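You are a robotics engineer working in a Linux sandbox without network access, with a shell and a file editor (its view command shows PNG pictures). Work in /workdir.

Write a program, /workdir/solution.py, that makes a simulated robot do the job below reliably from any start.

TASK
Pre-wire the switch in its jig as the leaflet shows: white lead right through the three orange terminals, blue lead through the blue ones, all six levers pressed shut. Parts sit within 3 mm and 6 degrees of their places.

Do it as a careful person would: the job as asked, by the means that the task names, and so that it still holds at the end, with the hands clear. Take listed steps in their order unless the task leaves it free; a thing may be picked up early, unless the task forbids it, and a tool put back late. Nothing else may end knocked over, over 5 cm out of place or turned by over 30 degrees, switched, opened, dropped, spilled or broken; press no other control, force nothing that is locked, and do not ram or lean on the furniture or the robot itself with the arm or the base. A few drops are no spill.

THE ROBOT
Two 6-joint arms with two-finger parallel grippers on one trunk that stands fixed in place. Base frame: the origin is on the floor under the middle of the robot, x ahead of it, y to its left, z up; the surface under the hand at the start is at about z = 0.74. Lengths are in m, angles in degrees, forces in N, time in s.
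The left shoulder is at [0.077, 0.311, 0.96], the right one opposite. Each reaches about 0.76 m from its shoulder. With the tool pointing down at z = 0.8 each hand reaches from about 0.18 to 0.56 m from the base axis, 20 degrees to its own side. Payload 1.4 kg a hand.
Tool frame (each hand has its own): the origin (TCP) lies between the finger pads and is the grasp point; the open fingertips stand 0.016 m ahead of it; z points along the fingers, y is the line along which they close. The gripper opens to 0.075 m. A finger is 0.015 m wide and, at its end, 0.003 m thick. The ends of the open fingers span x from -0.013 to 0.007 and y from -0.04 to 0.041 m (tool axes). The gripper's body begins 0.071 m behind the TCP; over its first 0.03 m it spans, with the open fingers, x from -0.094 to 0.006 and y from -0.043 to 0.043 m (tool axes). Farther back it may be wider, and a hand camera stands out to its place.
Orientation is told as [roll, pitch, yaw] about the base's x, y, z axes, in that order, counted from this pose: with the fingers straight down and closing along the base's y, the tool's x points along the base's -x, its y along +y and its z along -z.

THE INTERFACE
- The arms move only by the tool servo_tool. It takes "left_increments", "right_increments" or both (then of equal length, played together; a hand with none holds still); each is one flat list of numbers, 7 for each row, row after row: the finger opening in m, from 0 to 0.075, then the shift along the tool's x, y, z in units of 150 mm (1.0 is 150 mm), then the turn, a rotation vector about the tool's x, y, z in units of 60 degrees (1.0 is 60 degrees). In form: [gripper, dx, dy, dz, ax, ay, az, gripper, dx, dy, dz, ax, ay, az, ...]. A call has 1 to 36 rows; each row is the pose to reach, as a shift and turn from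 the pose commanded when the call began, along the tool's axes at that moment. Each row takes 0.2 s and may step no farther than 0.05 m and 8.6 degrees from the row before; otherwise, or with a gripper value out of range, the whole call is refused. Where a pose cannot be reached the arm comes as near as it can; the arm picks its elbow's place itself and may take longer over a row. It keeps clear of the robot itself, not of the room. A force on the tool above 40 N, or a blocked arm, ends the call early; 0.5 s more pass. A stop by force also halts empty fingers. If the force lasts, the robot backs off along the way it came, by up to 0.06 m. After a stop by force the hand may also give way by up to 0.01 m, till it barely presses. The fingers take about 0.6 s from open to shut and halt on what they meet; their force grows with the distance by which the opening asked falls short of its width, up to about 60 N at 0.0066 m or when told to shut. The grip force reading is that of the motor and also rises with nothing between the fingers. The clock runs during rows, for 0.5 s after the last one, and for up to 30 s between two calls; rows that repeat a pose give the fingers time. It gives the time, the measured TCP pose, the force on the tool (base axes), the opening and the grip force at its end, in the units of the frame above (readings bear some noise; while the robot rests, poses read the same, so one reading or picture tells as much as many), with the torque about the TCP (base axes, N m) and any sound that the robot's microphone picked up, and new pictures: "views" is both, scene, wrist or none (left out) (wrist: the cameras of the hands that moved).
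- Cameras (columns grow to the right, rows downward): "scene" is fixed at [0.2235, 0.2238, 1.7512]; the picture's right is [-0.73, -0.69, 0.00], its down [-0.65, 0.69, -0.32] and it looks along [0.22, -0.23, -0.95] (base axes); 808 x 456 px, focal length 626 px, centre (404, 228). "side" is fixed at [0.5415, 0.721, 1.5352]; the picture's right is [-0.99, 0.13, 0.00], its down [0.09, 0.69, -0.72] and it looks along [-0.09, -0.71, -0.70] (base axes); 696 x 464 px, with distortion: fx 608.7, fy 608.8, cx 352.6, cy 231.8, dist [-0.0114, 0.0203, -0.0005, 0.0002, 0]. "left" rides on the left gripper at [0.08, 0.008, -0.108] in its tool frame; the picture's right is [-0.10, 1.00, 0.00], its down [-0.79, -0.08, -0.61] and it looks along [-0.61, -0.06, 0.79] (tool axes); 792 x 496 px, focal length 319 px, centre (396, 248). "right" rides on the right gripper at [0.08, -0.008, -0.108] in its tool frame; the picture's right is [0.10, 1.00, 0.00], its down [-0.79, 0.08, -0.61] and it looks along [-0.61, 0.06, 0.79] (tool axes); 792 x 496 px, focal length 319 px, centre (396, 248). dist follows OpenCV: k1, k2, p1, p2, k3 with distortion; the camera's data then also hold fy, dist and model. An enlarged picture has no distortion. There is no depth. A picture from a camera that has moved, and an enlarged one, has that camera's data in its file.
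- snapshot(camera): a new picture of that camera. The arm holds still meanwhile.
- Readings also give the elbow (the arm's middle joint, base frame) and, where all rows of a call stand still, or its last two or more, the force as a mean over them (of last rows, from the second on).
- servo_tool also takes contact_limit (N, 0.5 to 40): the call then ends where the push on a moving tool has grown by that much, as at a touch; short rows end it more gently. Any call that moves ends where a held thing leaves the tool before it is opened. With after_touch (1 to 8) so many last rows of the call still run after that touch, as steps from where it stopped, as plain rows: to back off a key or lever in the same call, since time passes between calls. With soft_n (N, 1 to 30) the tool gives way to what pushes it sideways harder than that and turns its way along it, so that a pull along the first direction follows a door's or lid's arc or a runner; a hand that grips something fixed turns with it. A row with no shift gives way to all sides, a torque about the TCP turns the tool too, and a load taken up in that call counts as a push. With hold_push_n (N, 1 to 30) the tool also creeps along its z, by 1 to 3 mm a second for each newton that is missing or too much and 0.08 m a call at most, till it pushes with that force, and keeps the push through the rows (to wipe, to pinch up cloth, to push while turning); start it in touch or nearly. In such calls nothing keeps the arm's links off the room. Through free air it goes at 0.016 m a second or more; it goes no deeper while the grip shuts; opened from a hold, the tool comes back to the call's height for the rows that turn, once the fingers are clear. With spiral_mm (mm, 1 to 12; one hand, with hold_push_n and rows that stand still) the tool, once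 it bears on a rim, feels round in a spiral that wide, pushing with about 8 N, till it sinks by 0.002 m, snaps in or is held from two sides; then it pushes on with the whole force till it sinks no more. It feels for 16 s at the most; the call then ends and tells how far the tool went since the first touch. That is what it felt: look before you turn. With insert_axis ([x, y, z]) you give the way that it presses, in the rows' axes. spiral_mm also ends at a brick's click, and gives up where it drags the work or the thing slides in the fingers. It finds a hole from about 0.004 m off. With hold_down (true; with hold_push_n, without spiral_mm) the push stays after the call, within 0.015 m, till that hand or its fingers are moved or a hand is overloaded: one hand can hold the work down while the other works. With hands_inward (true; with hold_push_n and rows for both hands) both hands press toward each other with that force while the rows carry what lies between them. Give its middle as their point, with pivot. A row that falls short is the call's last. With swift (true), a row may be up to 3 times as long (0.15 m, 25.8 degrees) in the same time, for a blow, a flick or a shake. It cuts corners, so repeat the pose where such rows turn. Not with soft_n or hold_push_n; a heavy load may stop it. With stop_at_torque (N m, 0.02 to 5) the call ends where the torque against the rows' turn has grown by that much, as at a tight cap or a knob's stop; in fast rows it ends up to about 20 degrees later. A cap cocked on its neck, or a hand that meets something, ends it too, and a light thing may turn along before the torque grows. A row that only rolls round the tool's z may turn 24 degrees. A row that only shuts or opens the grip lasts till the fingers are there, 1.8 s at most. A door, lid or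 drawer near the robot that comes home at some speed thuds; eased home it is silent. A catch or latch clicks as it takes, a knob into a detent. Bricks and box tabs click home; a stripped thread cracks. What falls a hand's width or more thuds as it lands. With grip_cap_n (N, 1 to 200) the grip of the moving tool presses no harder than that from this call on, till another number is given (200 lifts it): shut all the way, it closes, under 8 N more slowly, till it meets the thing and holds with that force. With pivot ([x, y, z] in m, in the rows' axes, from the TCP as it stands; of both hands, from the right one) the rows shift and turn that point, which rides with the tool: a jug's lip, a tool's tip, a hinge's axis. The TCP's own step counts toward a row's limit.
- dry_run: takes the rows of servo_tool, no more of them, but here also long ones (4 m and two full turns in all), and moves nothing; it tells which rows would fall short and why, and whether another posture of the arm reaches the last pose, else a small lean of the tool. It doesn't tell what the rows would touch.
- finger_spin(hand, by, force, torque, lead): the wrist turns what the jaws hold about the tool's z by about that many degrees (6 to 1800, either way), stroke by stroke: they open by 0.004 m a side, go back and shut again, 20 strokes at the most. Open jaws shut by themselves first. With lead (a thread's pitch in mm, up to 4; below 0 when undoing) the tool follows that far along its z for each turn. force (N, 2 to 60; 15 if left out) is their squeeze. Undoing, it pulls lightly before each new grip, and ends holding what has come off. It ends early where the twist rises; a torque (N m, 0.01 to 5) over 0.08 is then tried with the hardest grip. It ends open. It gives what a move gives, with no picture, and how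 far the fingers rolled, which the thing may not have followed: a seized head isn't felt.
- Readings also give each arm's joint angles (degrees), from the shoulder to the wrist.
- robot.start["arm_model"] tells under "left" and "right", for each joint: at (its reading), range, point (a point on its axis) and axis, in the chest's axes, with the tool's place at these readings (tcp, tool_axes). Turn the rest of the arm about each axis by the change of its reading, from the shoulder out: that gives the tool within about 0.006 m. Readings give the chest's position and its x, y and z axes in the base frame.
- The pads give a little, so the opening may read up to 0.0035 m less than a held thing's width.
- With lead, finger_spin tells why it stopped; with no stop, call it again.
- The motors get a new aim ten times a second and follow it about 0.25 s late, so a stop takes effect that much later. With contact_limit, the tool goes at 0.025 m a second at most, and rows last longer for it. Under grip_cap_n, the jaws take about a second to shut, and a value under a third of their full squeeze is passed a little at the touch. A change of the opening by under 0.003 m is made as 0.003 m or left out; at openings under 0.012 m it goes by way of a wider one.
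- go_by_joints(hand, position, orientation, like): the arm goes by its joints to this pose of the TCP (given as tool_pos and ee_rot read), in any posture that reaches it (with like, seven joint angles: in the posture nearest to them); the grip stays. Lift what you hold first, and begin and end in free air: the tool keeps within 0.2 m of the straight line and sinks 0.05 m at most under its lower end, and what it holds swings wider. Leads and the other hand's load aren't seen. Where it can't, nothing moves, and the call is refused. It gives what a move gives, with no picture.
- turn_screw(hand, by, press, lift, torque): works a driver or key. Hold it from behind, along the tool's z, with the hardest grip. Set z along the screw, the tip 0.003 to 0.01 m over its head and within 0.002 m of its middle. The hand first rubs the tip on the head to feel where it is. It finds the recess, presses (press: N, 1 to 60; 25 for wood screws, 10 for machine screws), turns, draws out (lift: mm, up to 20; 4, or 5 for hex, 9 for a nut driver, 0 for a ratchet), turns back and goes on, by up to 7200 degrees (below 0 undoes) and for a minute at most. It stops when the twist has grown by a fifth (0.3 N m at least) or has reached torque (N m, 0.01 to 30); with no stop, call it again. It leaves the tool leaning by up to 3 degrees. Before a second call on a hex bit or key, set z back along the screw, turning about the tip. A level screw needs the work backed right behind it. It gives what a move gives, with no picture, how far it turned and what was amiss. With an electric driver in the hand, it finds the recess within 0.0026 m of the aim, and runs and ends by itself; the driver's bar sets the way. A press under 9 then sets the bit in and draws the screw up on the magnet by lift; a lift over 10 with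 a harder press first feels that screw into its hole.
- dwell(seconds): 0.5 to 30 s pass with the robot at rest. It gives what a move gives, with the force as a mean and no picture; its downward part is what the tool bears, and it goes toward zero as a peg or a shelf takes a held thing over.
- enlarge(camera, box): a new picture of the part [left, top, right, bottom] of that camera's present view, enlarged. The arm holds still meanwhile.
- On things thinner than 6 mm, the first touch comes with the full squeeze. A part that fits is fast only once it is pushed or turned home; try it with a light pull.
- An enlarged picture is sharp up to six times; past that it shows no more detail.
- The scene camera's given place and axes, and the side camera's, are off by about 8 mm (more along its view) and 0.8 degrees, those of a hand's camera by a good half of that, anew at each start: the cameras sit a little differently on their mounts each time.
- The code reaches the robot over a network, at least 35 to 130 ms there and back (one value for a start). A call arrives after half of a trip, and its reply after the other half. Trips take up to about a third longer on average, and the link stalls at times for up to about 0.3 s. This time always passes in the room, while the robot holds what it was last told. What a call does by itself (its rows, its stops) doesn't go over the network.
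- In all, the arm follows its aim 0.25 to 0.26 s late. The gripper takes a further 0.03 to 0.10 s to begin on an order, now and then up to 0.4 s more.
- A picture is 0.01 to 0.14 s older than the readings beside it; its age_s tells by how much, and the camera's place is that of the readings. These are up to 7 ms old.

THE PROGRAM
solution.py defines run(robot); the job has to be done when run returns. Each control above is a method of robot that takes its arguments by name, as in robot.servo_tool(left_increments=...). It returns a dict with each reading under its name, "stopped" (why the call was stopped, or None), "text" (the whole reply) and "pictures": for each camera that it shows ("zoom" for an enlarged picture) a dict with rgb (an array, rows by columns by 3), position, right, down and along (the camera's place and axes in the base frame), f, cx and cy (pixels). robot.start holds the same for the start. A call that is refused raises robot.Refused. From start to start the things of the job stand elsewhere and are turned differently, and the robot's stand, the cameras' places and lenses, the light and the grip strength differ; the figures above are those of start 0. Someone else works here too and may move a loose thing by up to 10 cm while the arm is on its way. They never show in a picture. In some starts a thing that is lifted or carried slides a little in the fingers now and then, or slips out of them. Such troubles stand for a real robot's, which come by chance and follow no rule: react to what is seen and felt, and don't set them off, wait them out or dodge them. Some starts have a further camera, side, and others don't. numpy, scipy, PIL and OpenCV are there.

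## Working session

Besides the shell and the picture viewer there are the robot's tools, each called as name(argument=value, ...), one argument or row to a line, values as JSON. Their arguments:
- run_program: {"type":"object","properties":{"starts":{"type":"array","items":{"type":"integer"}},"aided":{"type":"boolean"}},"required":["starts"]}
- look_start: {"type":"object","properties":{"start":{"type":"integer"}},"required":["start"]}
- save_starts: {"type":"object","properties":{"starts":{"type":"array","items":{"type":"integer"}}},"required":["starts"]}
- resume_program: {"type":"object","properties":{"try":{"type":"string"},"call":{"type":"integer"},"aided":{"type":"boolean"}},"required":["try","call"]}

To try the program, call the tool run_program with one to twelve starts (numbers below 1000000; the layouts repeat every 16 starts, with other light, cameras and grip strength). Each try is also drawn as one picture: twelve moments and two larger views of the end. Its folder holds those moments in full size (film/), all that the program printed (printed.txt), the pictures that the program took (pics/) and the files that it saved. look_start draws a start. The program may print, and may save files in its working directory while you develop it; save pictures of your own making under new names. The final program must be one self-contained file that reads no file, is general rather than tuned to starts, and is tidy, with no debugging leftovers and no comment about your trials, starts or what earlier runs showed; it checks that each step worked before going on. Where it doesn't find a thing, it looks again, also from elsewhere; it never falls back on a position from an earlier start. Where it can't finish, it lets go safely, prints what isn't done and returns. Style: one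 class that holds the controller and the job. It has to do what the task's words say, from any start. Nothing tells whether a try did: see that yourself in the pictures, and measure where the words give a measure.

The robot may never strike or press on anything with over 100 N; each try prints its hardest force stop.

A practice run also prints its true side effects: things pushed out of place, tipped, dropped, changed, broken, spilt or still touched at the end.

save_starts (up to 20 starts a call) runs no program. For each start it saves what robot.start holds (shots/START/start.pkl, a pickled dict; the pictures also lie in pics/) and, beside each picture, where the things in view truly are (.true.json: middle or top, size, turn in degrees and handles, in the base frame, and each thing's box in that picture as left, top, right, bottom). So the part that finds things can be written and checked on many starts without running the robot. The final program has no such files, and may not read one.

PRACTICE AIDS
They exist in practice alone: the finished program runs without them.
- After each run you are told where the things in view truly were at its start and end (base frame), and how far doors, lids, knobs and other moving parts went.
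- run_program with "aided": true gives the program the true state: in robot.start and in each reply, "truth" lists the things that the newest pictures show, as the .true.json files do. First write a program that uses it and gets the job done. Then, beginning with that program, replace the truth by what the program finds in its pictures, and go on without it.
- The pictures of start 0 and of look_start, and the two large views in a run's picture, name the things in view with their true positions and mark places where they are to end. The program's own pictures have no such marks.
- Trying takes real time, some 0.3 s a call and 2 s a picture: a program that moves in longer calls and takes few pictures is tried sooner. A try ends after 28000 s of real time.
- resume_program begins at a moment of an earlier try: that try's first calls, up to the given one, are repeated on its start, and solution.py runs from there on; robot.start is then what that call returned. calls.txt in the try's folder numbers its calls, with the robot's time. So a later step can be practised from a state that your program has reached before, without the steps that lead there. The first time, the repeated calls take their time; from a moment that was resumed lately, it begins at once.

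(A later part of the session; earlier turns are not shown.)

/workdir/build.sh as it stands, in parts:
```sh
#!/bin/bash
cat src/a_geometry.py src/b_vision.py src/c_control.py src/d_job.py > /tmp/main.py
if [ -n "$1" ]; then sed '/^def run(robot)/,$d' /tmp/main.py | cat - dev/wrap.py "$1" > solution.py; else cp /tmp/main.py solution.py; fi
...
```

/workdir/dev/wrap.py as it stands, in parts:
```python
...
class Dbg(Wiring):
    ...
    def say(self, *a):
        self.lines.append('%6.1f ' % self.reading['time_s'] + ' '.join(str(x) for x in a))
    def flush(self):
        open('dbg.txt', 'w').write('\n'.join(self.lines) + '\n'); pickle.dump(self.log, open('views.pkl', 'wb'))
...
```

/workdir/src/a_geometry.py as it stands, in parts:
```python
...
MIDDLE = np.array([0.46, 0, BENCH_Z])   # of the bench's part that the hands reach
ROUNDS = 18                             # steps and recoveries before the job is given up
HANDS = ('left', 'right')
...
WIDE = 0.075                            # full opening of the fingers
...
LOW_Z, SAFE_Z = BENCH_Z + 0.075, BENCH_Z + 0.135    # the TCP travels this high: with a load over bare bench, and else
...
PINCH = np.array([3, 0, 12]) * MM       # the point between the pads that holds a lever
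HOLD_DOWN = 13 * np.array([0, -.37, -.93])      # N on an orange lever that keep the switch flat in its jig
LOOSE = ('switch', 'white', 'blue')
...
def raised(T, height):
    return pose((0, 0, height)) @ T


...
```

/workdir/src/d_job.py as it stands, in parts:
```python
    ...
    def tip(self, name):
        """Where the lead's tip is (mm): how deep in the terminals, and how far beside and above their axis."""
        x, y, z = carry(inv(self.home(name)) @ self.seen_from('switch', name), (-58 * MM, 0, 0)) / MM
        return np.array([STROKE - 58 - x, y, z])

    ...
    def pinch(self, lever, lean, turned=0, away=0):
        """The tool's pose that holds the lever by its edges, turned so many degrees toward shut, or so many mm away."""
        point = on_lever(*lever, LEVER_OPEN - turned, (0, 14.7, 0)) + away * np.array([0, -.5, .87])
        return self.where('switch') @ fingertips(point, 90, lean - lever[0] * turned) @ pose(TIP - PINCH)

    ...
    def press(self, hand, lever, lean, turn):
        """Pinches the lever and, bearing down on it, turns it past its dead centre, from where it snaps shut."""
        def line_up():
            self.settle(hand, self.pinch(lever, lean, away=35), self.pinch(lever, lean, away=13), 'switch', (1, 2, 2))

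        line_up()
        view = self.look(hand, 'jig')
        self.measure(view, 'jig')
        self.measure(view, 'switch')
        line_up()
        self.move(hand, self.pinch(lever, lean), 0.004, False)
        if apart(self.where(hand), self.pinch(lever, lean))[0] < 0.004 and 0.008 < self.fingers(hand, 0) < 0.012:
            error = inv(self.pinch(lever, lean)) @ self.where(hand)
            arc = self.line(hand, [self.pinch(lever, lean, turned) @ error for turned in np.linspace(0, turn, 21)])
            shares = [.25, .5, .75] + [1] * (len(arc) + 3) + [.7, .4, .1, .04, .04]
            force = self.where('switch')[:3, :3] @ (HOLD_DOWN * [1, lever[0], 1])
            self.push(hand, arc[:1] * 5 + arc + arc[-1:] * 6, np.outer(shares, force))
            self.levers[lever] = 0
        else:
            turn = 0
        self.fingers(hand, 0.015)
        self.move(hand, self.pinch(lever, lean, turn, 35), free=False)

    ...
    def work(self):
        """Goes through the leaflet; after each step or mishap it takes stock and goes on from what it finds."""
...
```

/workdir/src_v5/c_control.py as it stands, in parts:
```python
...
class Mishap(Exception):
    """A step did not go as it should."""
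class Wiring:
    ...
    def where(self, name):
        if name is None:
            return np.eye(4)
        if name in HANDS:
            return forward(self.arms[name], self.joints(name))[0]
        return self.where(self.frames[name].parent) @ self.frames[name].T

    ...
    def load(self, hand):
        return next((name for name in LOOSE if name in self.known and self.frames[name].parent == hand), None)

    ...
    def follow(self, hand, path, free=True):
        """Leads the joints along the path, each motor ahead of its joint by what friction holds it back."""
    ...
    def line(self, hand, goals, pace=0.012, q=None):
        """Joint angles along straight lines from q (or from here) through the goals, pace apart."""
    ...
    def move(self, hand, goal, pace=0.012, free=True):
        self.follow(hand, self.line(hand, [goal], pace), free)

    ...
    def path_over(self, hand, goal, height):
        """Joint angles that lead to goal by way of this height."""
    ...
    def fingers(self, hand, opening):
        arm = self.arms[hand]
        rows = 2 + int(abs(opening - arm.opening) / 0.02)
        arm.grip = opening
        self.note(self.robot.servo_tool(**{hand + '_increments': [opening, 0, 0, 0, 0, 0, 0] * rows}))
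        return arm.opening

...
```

```bash
cd /workdir && grep -a "ARC\|DOWN" runs/031_start11/dbg.txt | awk '/DOWN/{printf "\n"} /ARC/{match($0,/tilt [0-9]+/); t=substr($0,RSTART+5,RLENGTH-5); match($0,/F \[.*\]/); f=substr($0,RSTART+3,RLENGTH-4); split(f,a," "); printf "%s t%s F%s,%s | ", $4, t, a[1], a[3]}'; echo; python3 - <<'E'
exec(open('/workdir/dev/off.py').read())
E
sed -n '/363.3 PRESS/,/426.8 DOWN/p' runs/030_start102/dbg.txt | grep -a -v "white\|blue" | cut -c1-150; awk '$2>363 && $2<404' runs/030_start102/calls.txt | tr '\n' ';'
```

```text
[] t0 F4.,13.4 | [54] t0 F1.6,11.9 | [46] t0 F1.9,12.3 | [38] t0 F2.6,11.3 | [30] t0 F3.4,11.2 | [23] t0 F2.9,11.9 | [14] t0 F3.9,12.6 | [14] t0 F0.9,5.9 | [14] t0 F-1.1,-0.1 | 
[] t0 F5.,13.4 | [54] t0 F2.1,13.1 | [45] t0 F2.4,12.3 | [38] t0 F3.9,11.6 | [29] t0 F2.5,12. | [13] t0 F2.7,10.3 | [12] t3 F4.3,12. | [12] t3 F0.5,7.8 | [13] t3 F-0.7,2.2 | 
[] t0 F3.5,13.9 | [54] t0 F1.7,13.7 | [46] t0 F2.7,11.7 | [38] t0 F2.,12.1 | [29] t1 F3.8,12. | [23] t0 F3.7,11. | [16] t0 F4.4,11.9 | [16] t0 F1.6,5.8 | [16] t0 F-2.3,0.2 | 
[] t0 F-5.5,12.8 | [54] t0 F-2.4,10.3 | [46] t0 F-2.1,10.8 | [38] t0 F-2.5,10.1 | [30] t0 F-2.5,9.2 | [24] t0 F-1.5,9.2 | [18] t0 F-6.5,13.8 | [18] t0 F-5.2,9.7 | [18] t0 F-2.7,3.3 | 
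[] t0 F-4.7,13.7 | [54] t0 F-1.1,9.6 | [46] t0 F-3.4,10.7 | [38] t0 F-3.1,10.5 | [29] t0 F-2.6,9.7 | [24] t0 F-1.2,9.7 | [18] t0 F-6.7,14.2 | [18] t0 F-6.2,9.5 | [18] t0 F-3.,3.2 | 
[] t0 F-8.2,14.1 | [54] t0 F-2.2,10.4 | [46] t0 F-2.5,10.4 | [38] t0 F-2.1,9.4 | [30] t0 F-2.2,9.4 | [24] t0 F-2.9,11.1 | [19] t0 F-5.7,13.4 | [19] t0 F-6.,10.5 | [19] t0 F-3.2,3.3 | 
 363.3 PRESS (-1, 19.5)
 380.2 v91 left camera jig OK share 0.90 n 429 inn [ 0.58 -0.33  0.43  0.07 -0.1  -0.12] sig [2.32 2.25 2.62 0.37 0.34 0.36] chi 0.7
 380.2 v91 left camera switch OK share 0.85 n 327 inn [-0.09 -0.06  0.2  -0.08  0.07 -0.01] sig [0.32 1.02 1.11 0.22 0.21 0.25] chi 0.7
 403.1 v92 left camera jig OK share 0.95 n 461 inn [ 1.37 -0.95 -0.16 -0.04  0.   -0.21] sig [2.85 2.77 3.09 0.41 0.39 0.4 ] chi 0.6
 403.1 v92 left camera switch OK share 0.84 n 355 inn [ 0.25  0.34 -0.09 -0.03  0.07  0.45] sig [1.04 1.53 1.25 0.29 0.28 1.02] chi 0.6
 403.1 LEVERS ok left camera [0, 0, 0, 60, 60, 60] [-0.0, 0.0, -0.0, 60.0, 60.0, 60.0]
 403.1 PRESS (-1, 19.5)
 411.8 v93 left camera jig OK share 0.87 n 415 inn [-0.88  0.75 -0.22  0.04 -0.08  0.13] sig [1.81 1.84 2.16 0.3  0.29 0.29] chi 0.8
 411.8 v93 left camera switch OK share 0.86 n 328 inn [-0.13  0.15 -0.08 -0.07  0.02 -0.03] sig [0.32 1.01 1.09 0.22 0.2  0.24] chi 0.6
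 418.9 v94 left camera jig OK share 0.93 n 450 inn [ 1.01 -0.84 -0.17 -0.04  0.02 -0.14] sig [1.82 1.95 2.15 0.28 0.27 0.28] chi 0.8
 418.9 v94 left camera switch OK share 0.86 n 350 inn [-0.07 -0.62 -0.07 -0.    0.04 -0.8 ] sig [1.04 1.5  1.19 0.28 0.27 1.02] chi 1.0
 418.9 LEVERS ok left camera [0, 0, 0, 60, 60, 60] [-0.0, -0.0, -0.0, 60.0, 60.0, 60.0]
 418.9 PRESS (-1, 19.5)
 423.4 v95 left camera jig OK share 0.89 n 422 inn [-0.24  0.33  0.16  0.11 -0.   -0.03] sig [1.42 1.53 1.81 0.25 0.24 0.25] chi 0.7
 423.4 v95 left camera switch OK share 0.84 n 319 inn [-0.12  0.01  0.02 -0.03  0.04 -0.04] sig [0.31 0.98 1.05 0.21 0.2  0.23] chi 0.5
 426.8 DOWN [ 18.98 -11.05  39.49] w 9.6
218 363.3 s servo_tool;219 363.4 s enlarge;220 365.3 s servo_tool;221 367.7 s servo_tool;222 369.3 s servo_tool;223 371.9 s servo_tool;224 373.7 s servo_tool;225 376.1 s servo_tool;226 377.8 s servo_tool;227 380.2 s servo_tool;228 380.3 s enlarge;229 382.1 s servo_tool;230 384.4 s servo_tool;231 386.1 s servo_tool;232 388.4 s servo_tool;233 390.0 s servo_tool;234 392.5 s servo_tool;235 394.1 s servo_tool;236 396.5 s servo_tool;237 398.4 s servo_tool;238 399.4 s servo_tool;239 401.3 s servo_tool;240 403.1 s servo_tool;241 403.1 s enlarge;
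```

```bash
cd /workdir && python3 - <<'E'
def sub(f, a, b):
    s=open(f).read(); assert s.count(a)==1, (f,a,s.count(a)); open(f,'w').write(s.replace(a,b))
A,B,C,D=['src/'+n for n in ('a_geometry.py','b_vision.py','c_control.py','d_job.py')]
sub(D,'''            arc = self.line(hand, [self.pinch(lever, lean, turned) @ error for turned in np.linspace(0, turn, 21)])
            shares = [.25, .5, .75] + [1] * (len(arc) + 3) + [.7, .4, .1, .04, .04]
''','''            arc = self.line(hand, [self.pinch(lever, lean, turned) @ error for turned in np.linspace(0, turn, 25)])
            easing = np.interp(np.linspace(0, turn, len(arc)), (22, 34, 40), (1, .45, .3))
            shares = [.25, .5, .75, 1, 1, *easing, .25, .15, .04, .04]
''')
sub(D,"arc + arc[-1:] * 6,","arc + arc[-1:] * 4,")
sub(A,"HOLD_DOWN = 13 * np.array([0, -.37, -.93])  ","HOLD_DOWN = 14 * np.array([0, -.46, -.89])  ")
sub(A,"ROUNDS = 18 ","ROUNDS = 24 ")
E
cat > dev/stage.py <<'E'
class X(Dbg):
    def __init__(self, robot):
        super().__init__(robot)
        self.rng = np.random.default_rng(int(abs(sum(robot.start['left_joint angles']) * 1000 + robot.start['right_tool_pos'][0] * 1e4)))
        self.stage = {n: self.rng.choice(k) for n, k in STAGES.items()}; self.say('STAGED', self.stage)
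    def due(self, hand, kind):
        name = self.load(hand)
        if name and self.stage.get(name) == kind: self.stage[name] = None; return True
    def drop(self, hand):
        self.say('STAGED drop', self.load(hand), self.where(self.load(hand))[:3, 3] * 1000)
        self.fingers(hand, min(self.arms[hand].opening + .01, WIDE)); self.robot.dwell(seconds=1); self.fingers(hand, 0); raise Mishap('staged')
    def lift(self, name, hand):
        if self.due(hand, 'lift'): self.move(hand, raised(self.where(hand), self.rng.uniform(.01, .04))); self.drop(hand)
        super().lift(name, hand)
    def travel(self, hand, goal):
        if self.due(hand, 'way'):
            path = self.path_over(hand, goal, LOW_Z); self.follow(hand, path[:int(len(path) * self.rng.uniform(.3, .8)) + 1], False); self.drop(hand)
        super().travel(hand, goal)
        if self.due(hand, 'end'): self.drop(hand)
    def settle(self, hand, *a):
        if self.due(hand, 'low'): self.drop(hand)
        super().settle(hand, *a)
    def watch(self, name, hand, *a):
        ok = super().watch(name, hand, *a); d = self.tip(name)[0]
        if -8 < d < 3 and self.due(hand, 'mouth') or d > 6 and self.due(hand, 'in') or d > 22 and self.due(hand, 'deep'): self.drop(hand)
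        return ok
def run(robot):
    w = X(robot)
    try: w.work()
    finally: w.flush()
STAGES = {'switch': ['way', 'end', 'low', 'none'], 'white': ['lift', 'way', 'end', 'mouth', 'in'], 'blue': ['lift', 'way', 'end', 'mouth', 'in', 'deep']}
E
./build.sh dev/stage.py
```

```text
(no output)
```

run_program(
  starts=[105,106,107,108,109],
  aided=true,
)

```text
start 105: the program ran to its end; ended at 556 s after 366 calls; force stops 0; side effects: none; picture: runs/032_start105/film.png
truly, at the start (base frame, m): lever-terminal switch middle [0.502, 0.3, 0.754], turned 178.0 degrees; white bridge lead middle [0.452, -0.09, 0.765], turned -90.0 degrees; blue bridge lead middle [0.408, -0.09, 0.765], turned -90.0 degrees; grey bell push module middle [0.42, 0.49, 0.757], turned -90.0 degrees; white socket module middle [0.42, 0.435, 0.757], turned -90.0 degrees; cream switch module middle [0.42, 0.38, 0.757], turned -90.0 degrees; red pigtail middle [0.511, 0.484, 0.788], turned -90.0 degrees; brown pigtail middle [0.512, 0.452, 0.788], turned -90.0 degrees; white pigtail middle [0.512, 0.418, 0.788], turned -90.0 degrees; first blue terminal lever middle [0.482, 0.31, 0.776], turned to 60.0 degrees (shut 0.0, open 60.0); blue pigtail middle [0.547, 0.483, 0.788], turned -90.0 degrees; green pigtail middle [0.547, 0.45, 0.788], turned -90.0 degrees; first orange terminal lever middle [0.482, 0.291, 0.776], turned to 60.0 degrees (shut 0.0, open 60.0); black pigtail middle [0.548, 0.418, 0.788], turned -90.0 degrees; second blue terminal lever middle [0.502, 0.309, 0.776], turned to 60.0 degrees (shut 0.0, open 60.0); yellow pigtail middle [0.548, 0.386, 0.788], turned -90.0 degrees
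truly, at the end (base frame, m): lever-terminal switch middle [0.475, 0.1, 0.772], turned -91.0 degrees; white bridge lead middle [0.486, 0.07, 0.781], turned -91.0 degrees; blue bridge lead middle [0.463, 0.061, 0.781], turned -91.0 degrees; white socket module middle [0.42, 0.435, 0.757], turned -90.0 degrees; grey bell push module middle [0.42, 0.49, 0.757], turned -90.0 degrees; cream switch module middle [0.42, 0.38, 0.757], turned -90.0 degrees; brown pigtail middle [0.512, 0.452, 0.788], turned -90.0 degrees; white pigtail middle [0.512, 0.418, 0.788], turned -90.0 degrees; red pigtail middle [0.511, 0.484, 0.788], turned -90.0 degrees; green pigtail middle [0.547, 0.45, 0.788], turned -90.0 degrees; blue pigtail middle [0.547, 0.483, 0.788], turned -90.0 degrees; black pigtail middle [0.548, 0.418, 0.788], turned -90.0 degrees; yellow pigtail middle [0.548, 0.386, 0.788], turned -90.0 degrees; third blue terminal lever middle [0.466, 0.12, 0.794], turned to 60.0 degrees (shut 0.0, open 60.0); third orange terminal lever middle [0.489, 0.12, 0.787], turned to 0.0 degrees (shut 0.0, open 60.0); second blue terminal lever middle [0.461, 0.101, 0.787], turned to 0.0 degrees (shut 0.0, open 60.0)
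truly, parts that move: first blue terminal lever turns from 0 (shut) to 60 (open) degrees: 60 at the start, 0.1 to 60 on the way, 0.1 at the end; first orange terminal lever turns from 0 (shut) to 60 (open) degrees: 60 at the start, 0 to 60 on the way, -0 at the end; second blue terminal lever turns from 0 (shut) to 60 (open) degrees: 60 at the start, 0 to 60 on the way, 0 at the end; second orange terminal lever turns from 0 (shut) to 60 (open) degrees: 60 at the start, 0 to 60 on the way, -0 at the end; third orange terminal lever turns from 0 (shut) to 60 (open) degrees: 60 at the start, 0 to 60 on the way, 0 at the end; third blue terminal lever turns from 0 (shut) to 60 (open) degrees: 60 at the start, 60 to 60 on the way, 60 at the end
Mishap: staged
Mishap: staged
Mishap: stopped in row 4 (right hand): the held thing left the tool; the commanded pose is now the measured one
Mishap: a shut lever bars the way of the blue lead
Mishap: a shut lever bars the way of the blue lead
Mishap: a shut lever bars the way of the blue lead
Mishap: a shut lever bars the way of the blue lead
Mishap: a shut lever bars the way of the blue lead
Mishap: a shut lever bars the way of the blue lead
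Mishap: a shut lever bars the way of the blue lead
Mishap: a shut lever bars the way of the blue lead
Mishap: a shut lever bars the way of the blue lead
Mishap: a shut lever bars the way of the blue lead
Mishap: a shut lever bars the way of the blue lead
Mishap: a shut lever bars the way of the blue lead
Mishap: a shut lever bars the way of the blue lead
Mishap: a shut lever bars the way of the blue lead
Mishap: a shut lever bars the way of the blue lead
Mishap: a shut lever bars the way of the blue lead
Not done: thread the blue lead
Not done: shut the levers on the blue lead

start 106: the program ran to its end; ended at 590 s after 344 calls; force stops 0; side effects: none; picture: runs/032_start106/film.png
truly, at the start (base frame, m): lever-terminal switch middle [0.56, 0.191, 0.754], turned -117.0 degrees; white bridge lead middle [0.452, -0.19, 0.765], turned -90.0 degrees; blue bridge lead middle [0.408, -0.19, 0.765], turned -90.0 degrees; grey bell push module middle [0.42, 0.39, 0.757], turned -90.0 degrees; white socket module middle [0.42, 0.335, 0.757], turned -90.0 degrees; red pigtail middle [0.511, 0.384, 0.788], turned -90.0 degrees; cream switch module middle [0.42, 0.28, 0.757], turned -90.0 degrees; brown pigtail middle [0.512, 0.352, 0.788], turned -90.0 degrees; white pigtail middle [0.512, 0.318, 0.788], turned -90.0 degrees; blue pigtail middle [0.547, 0.383, 0.788], turned -90.0 degrees; green pigtail middle [0.547, 0.35, 0.788], turned -90.0 degrees; black pigtail middle [0.548, 0.318, 0.788], turned -90.0 degrees; yellow pigtail middle [0.548, 0.286, 0.788], turned -90.0 degrees; triple switch leaflet middle [0.676, -0.122, 0.873], turned -87.0 degrees; white face plate middle [0.44, 0.705, 0.757], turned -90.0 degrees; third blue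 terminal lever middle [0.56, 0.213, 0.776], turned to 60.0 degrees (shut 0.0, open 60.0)
truly, at the end (base frame, m): lever-terminal switch middle [0.475, 0.001, 0.772], turned -90.0 degrees; white bridge lead middle [0.484, -0.039, 0.781], turned -92.0 degrees; blue bridge lead middle [0.463, -0.03, 0.781], turned -91.0 degrees; grey bell push module middle [0.42, 0.39, 0.757], turned -90.0 degrees; white socket module middle [0.42, 0.335, 0.757], turned -90.0 degrees; cream switch module middle [0.42, 0.28, 0.757], turned -90.0 degrees; red pigtail middle [0.511, 0.384, 0.788], turned -90.0 degrees; brown pigtail middle [0.512, 0.352, 0.788], turned -90.0 degrees; white pigtail middle [0.512, 0.318, 0.788], turned -90.0 degrees; blue pigtail middle [0.547, 0.383, 0.788], turned -90.0 degrees; green pigtail middle [0.547, 0.35, 0.788], turned -90.0 degrees; black pigtail middle [0.548, 0.318, 0.788], turned -90.0 degrees; white face plate middle [0.44, 0.705, 0.757], turned -90.0 degrees; yellow pigtail middle [0.548, 0.286, 0.788], turned -90.0 degrees; first blue terminal lever middle [0.461, -0.019, 0.787], turned to 0.0 degrees (shut 0.0, open 60.0); first orange terminal lever middle [0.488, -0.019, 0.787], turned to -0.0 degrees (shut 0.0, open 60.0)
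truly, parts that move: third blue terminal lever turns from 0 (shut) to 60 (open) degrees: 60 at the start, 0 to 60 on the way, 0.2 at the end; second blue terminal lever turns from 0 (shut) to 60 (open) degrees: 60 at the start, 0 to 60 on the way, 0 at the end; first blue terminal lever turns from 0 (shut) to 60 (open) degrees: 60 at the start, 0 to 60 on the way, 0 at the end; first orange terminal lever turns from 0 (shut) to 60 (open) degrees: 60 at the start, 0 to 60 on the way, -0 at the end; second orange terminal lever turns from 0 (shut) to 60 (open) degrees: 60 at the start, 0 to 60 on the way, -0 at the end; third orange terminal lever turns from 0 (shut) to 60 (open) degrees: 60 at the start, 0 to 60 on the way, 0 at the end
Mishap: staged
Mishap: staged
Mishap: staged

start 107: the program ran to its end; ended at 594 s after 337 calls; force stops 0; side effects: none; picture: runs/032_start107/film.png
truly, at the start (base frame, m): lever-terminal switch middle [0.395, 0.198, 0.754], turned 13.0 degrees; white bridge lead middle [0.452, -0.19, 0.765], turned -90.0 degrees; blue bridge lead middle [0.408, -0.19, 0.765], turned -90.0 degrees; third blue terminal lever middle [0.378, 0.184, 0.776], turned to 60.0 degrees (shut 0.0, open 60.0); third orange terminal lever middle [0.374, 0.203, 0.776], turned to 60.0 degrees (shut 0.0, open 60.0); second blue terminal lever middle [0.397, 0.188, 0.776], turned to 60.0 degrees (shut 0.0, open 60.0); second orange terminal lever middle [0.393, 0.207, 0.776], turned to 60.0 degrees (shut 0.0, open 60.0); first blue terminal lever middle [0.416, 0.193, 0.776], turned to 60.0 degrees (shut 0.0, open 60.0); first orange terminal lever middle [0.412, 0.211, 0.776], turned to 60.0 degrees (shut 0.0, open 60.0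); cream switch module middle [0.42, 0.28, 0.757], turned -90.0 degrees; white socket module middle [0.42, 0.335, 0.757], turned -90.0 degrees; white pigtail middle [0.512, 0.318, 0.788], turned -90.0 degrees; yellow pigtail middle [0.548, 0.286, 0.788], turned -90.0 degrees; brown pigtail middle [0.512, 0.352, 0.788], turned -90.0 degrees; black pigtail middle [0.548, 0.318, 0.788], turned -90.0 degrees; grey bell push module middle [0.42, 0.39, 0.757], turned -90.0 degrees
truly, at the end (base frame, m): lever-terminal switch middle [0.475, 0.001, 0.772], turned -90.0 degrees; white bridge lead middle [0.485, -0.039, 0.781], turned -92.0 degrees; blue bridge lead middle [0.463, -0.03, 0.781], turned -91.0 degrees; grey bell push module middle [0.42, 0.39, 0.757], turned -90.0 degrees; white socket module middle [0.42, 0.335, 0.757], turned -90.0 degrees; cream switch module middle [0.42, 0.28, 0.757], turned -90.0 degrees; red pigtail middle [0.511, 0.384, 0.788], turned -90.0 degrees; brown pigtail middle [0.512, 0.352, 0.788], turned -90.0 degrees; white pigtail middle [0.512, 0.318, 0.788], turned -90.0 degrees; blue pigtail middle [0.547, 0.383, 0.788], turned -90.0 degrees; green pigtail middle [0.547, 0.35, 0.788], turned -90.0 degrees; black pigtail middle [0.548, 0.318, 0.788], turned -90.0 degrees; white face plate middle [0.44, 0.705, 0.757], turned -90.0 degrees; first blue terminal lever middle [0.461, -0.019, 0.787], turned to 0.0 degrees (shut 0.0, open 60.0); yellow pigtail middle [0.548, 0.286, 0.788], turned -90.0 degrees; second blue terminal lever middle [0.461, 0.001, 0.787], turned to 0.0 degrees (shut 0.0, open 60.0)
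truly, parts that move: third blue terminal lever turns from 0 (shut) to 60 (open) degrees: 60 at the start, 0 to 60 on the way, 0.4 at the end; third orange terminal lever turns from 0 (shut) to 60 (open) degrees: 60 at the start, 0 to 60 on the way, 0 at the end; second blue terminal lever turns from 0 (shut) to 60 (open) degrees: 60 at the start, 0 to 60 on the way, 0 at the end; second orange terminal lever turns from 0 (shut) to 60 (open) degrees: 60 at the start, 0 to 60 on the way, -0 at the end; first blue terminal lever turns from 0 (shut) to 60 (open) degrees: 60 at the start, 0 to 60 on the way, 0 at the end; first orange terminal lever turns from 0 (shut) to 60 (open) degrees: 60 at the start, 0 to 60 on the way, -0 at the end
Mishap: staged
Mishap: staged
Mishap: staged

start 108: the program ran to its end; ended at 548 s after 319 calls; force stops 0; side effects: none; picture: runs/032_start108/film.png
truly, at the start (base frame, m): lever-terminal switch middle [0.46, 0.137, 0.754], turned 90.0 degrees; white bridge lead middle [0.452, -0.24, 0.765], turned -90.0 degrees; blue bridge lead middle [0.408, -0.24, 0.765], turned -90.0 degrees; grey bell push module middle [0.42, 0.34, 0.757], turned -90.0 degrees; white socket module middle [0.42, 0.285, 0.757], turned -90.0 degrees; red pigtail middle [0.511, 0.334, 0.788], turned -90.0 degrees; brown pigtail middle [0.512, 0.302, 0.788], turned -90.0 degrees; cream switch module middle [0.42, 0.23, 0.757], turned -90.0 degrees; white pigtail middle [0.512, 0.268, 0.788], turned -90.0 degrees; blue pigtail middle [0.547, 0.333, 0.788], turned -90.0 degrees; green pigtail middle [0.547, 0.3, 0.788], turned -90.0 degrees; black pigtail middle [0.548, 0.268, 0.788], turned -90.0 degrees; first orange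 terminal lever middle [0.45, 0.156, 0.776], turned to 60.0 degrees (shut 0.0, open 60.0); yellow pigtail middle [0.548, 0.236, 0.788], turned -90.0 degrees; white face plate middle [0.44, 0.655, 0.757], turned -90.0 degrees; first blue terminal lever middle [0.469, 0.156, 0.776], turned to 60.0 degrees (shut 0.0, open 60.0)
truly, at the end (base frame, m): lever-terminal switch middle [0.476, -0.05, 0.772], turned -90.0 degrees; white bridge lead middle [0.486, -0.08, 0.781], turned -90.0 degrees; blue bridge lead middle [0.464, -0.08, 0.781], turned -91.0 degrees; grey bell push module middle [0.42, 0.34, 0.757], turned -90.0 degrees; white socket module middle [0.42, 0.285, 0.757], turned -90.0 degrees; red pigtail middle [0.511, 0.334, 0.788], turned -90.0 degrees; cream switch module middle [0.42, 0.23, 0.757], turned -90.0 degrees; brown pigtail middle [0.512, 0.302, 0.788], turned -90.0 degrees; white face plate middle [0.44, 0.655, 0.757], turned -90.0 degrees; first blue terminal lever middle [0.462, -0.069, 0.787], turned to 0.0 degrees (shut 0.0, open 60.0); white pigtail middle [0.512, 0.268, 0.788], turned -90.0 degrees; blue pigtail middle [0.547, 0.333, 0.788], turned -90.0 degrees; second blue terminal lever middle [0.462, -0.05, 0.787], turned to 0.0 degrees (shut 0.0, open 60.0); first orange terminal lever middle [0.489, -0.069, 0.787], turned to -0.0 degrees (shut 0.0, open 60.0); green pigtail middle [0.547, 0.3, 0.788], turned -90.0 degrees; third blue terminal lever middle [0.462, -0.03, 0.787], turned to 0.0 degrees (shut 0.0, open 60.0)
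truly, parts that move: first orange terminal lever turns from 0 (shut) to 60 (open) degrees: 60 at the start, 0 to 60 on the way, -0 at the end; first blue terminal lever turns from 0 (shut) to 60 (open) degrees: 60 at the start, 0 to 60 on the way, 0 at the end; third orange terminal lever turns from 0 (shut) to 60 (open) degrees: 60 at the start, 0 to 60 on the way, 0 at the end; third blue terminal lever turns from 0 (shut) to 60 (open) degrees: 60 at the start, 0 to 60 on the way, 0 at the end; second orange terminal lever turns from 0 (shut) to 60 (open) degrees: 60 at the start, 0 to 60 on the way, -0 at the end; second blue terminal lever turns from 0 (shut) to 60 (open) degrees: 60 at the start, 0 to 60 on the way, 0 at the end
Mishap: staged
Mishap: staged

start 109: the program ran to its end; ended at 572 s after 345 calls; force stops 1, the hardest at 40 N; side effects: none; picture: runs/032_start109/film.png
truly, at the start (base frame, m): lever-terminal switch middle [0.453, 0.077, 0.754], turned -141.0 degrees; white bridge lead middle [0.502, -0.24, 0.765], turned -90.0 degrees; blue bridge lead middle [0.458, -0.24, 0.765], turned -90.0 degrees; grey bell push module middle [0.47, 0.34, 0.757], turned -90.0 degrees; white socket module middle [0.47, 0.285, 0.757], turned -90.0 degrees; cream switch module middle [0.47, 0.23, 0.757], turned -90.0 degrees; red pigtail middle [0.561, 0.334, 0.788], turned -90.0 degrees; brown pigtail middle [0.562, 0.302, 0.788], turned -90.0 degrees; white pigtail middle [0.562, 0.268, 0.788], turned -90.0 degrees; blue pigtail middle [0.597, 0.333, 0.788], turned -90.0 degrees; green pigtail middle [0.597, 0.3, 0.788], turned -90.0 degrees; white face plate middle [0.49, 0.655, 0.757], turned -90.0 degrees; black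 pigtail middle [0.598, 0.268, 0.788], turned -90.0 degrees; yellow pigtail middle [0.598, 0.236, 0.788], turned -90.0 degrees; first orange terminal lever middle [0.443, 0.057, 0.776], turned to 60.0 degrees (shut 0.0, open 60.0); third blue terminal lever middle [0.462, 0.097, 0.776], turned to 60.0 degrees (shut 0.0, open 60.0)
truly, at the end (base frame, m): lever-terminal switch middle [0.525, -0.05, 0.772], turned -90.0 degrees; white bridge lead middle [0.54, -0.155, 0.755], turned -89.0 degrees; blue bridge lead middle [0.458, -0.24, 0.765], turned -90.0 degrees; grey bell push module middle [0.47, 0.34, 0.757], turned -90.0 degrees; white socket module middle [0.47, 0.285, 0.757], turned -90.0 degrees; first blue terminal lever middle [0.515, -0.07, 0.794], turned to 60.0 degrees (shut 0.0, open 60.0); first orange terminal lever middle [0.534, -0.07, 0.794], turned to 60.0 degrees (shut 0.0, open 60.0); second blue terminal lever middle [0.515, -0.05, 0.794], turned to 60.0 degrees (shut 0.0, open 60.0); cream switch module middle [0.47, 0.23, 0.757], turned -90.0 degrees; red pigtail middle [0.561, 0.334, 0.788], turned -90.0 degrees; white face plate middle [0.49, 0.655, 0.757], turned -90.0 degrees; second orange terminal lever middle [0.534, -0.05, 0.794], turned to 60.0 degrees (shut 0.0, open 60.0); third blue terminal lever middle [0.515, -0.031, 0.794], turned to 60.0 degrees (shut 0.0, open 60.0); brown pigtail middle [0.562, 0.302, 0.788], turned -90.0 degrees; third orange terminal lever middle [0.534, -0.031, 0.794], turned to 60.0 degrees (shut 0.0, open 60.0); white pigtail middle [0.562, 0.268, 0.788], turned -90.0 degrees
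truly, parts that move: first orange terminal lever turns from 0 (shut) to 60 (open) degrees: 60 at the start, 60 to 60 on the way, 60 at the end; third blue terminal lever turns from 0 (shut) to 60 (open) degrees: 60 at the start, 60 to 60 on the way, 60 at the end; first blue terminal lever turns from 0 (shut) to 60 (open) degrees: 60 at the start, 60 to 60 on the way, 60 at the end; second orange terminal lever turns from 0 (shut) to 60 (open) degrees: 60 at the start, 60 to 60 on the way, 60 at the end; second blue terminal lever turns from 0 (shut) to 60 (open) degrees: 60 at the start, 60 to 60 on the way, 60 at the end; third orange terminal lever turns from 0 (shut) to 60 (open) degrees: 60 at the start, 60 to 60 on the way, 60 at the end
Mishap: staged
Mishap: staged
Mishap: the fingers got no hold of the white
Mishap: the fingers got no hold of the white
Mishap: the fingers got no hold of the white
Mishap: the fingers got no hold of the white
Mishap: the fingers got no hold of the white
Mishap: the fingers got no hold of the white
Mishap: the fingers got no hold of the white
Mishap: the fingers got no hold of the white
Mishap: the fingers got no hold of the white
Mishap: the fingers got no hold of the white
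Mishap: the fingers got no hold of the white
Mishap: the fingers got no hold of the white
Mishap: the fingers got no hold of the white
Mishap: the fingers got no hold of the white
Mishap: the white is not where it was
Mishap: the fingers got no hold of the white
Mishap: the fingers got no hold of the white
Mishap: the fingers got no hold of the white
Mishap: the fingers got no hold of the white
Mishap: stopped in row 4 (right hand): the force on the tool passed its limit at 40 N (the readings are from after the stop); the commanded pose is now the measured one
Mishap: the fingers got no hold of the white
Not done: thread the white lead
Not done: shut the levers on the white lead
Not done: thread the blue lead
Not done: shut the levers on the blue lead
```

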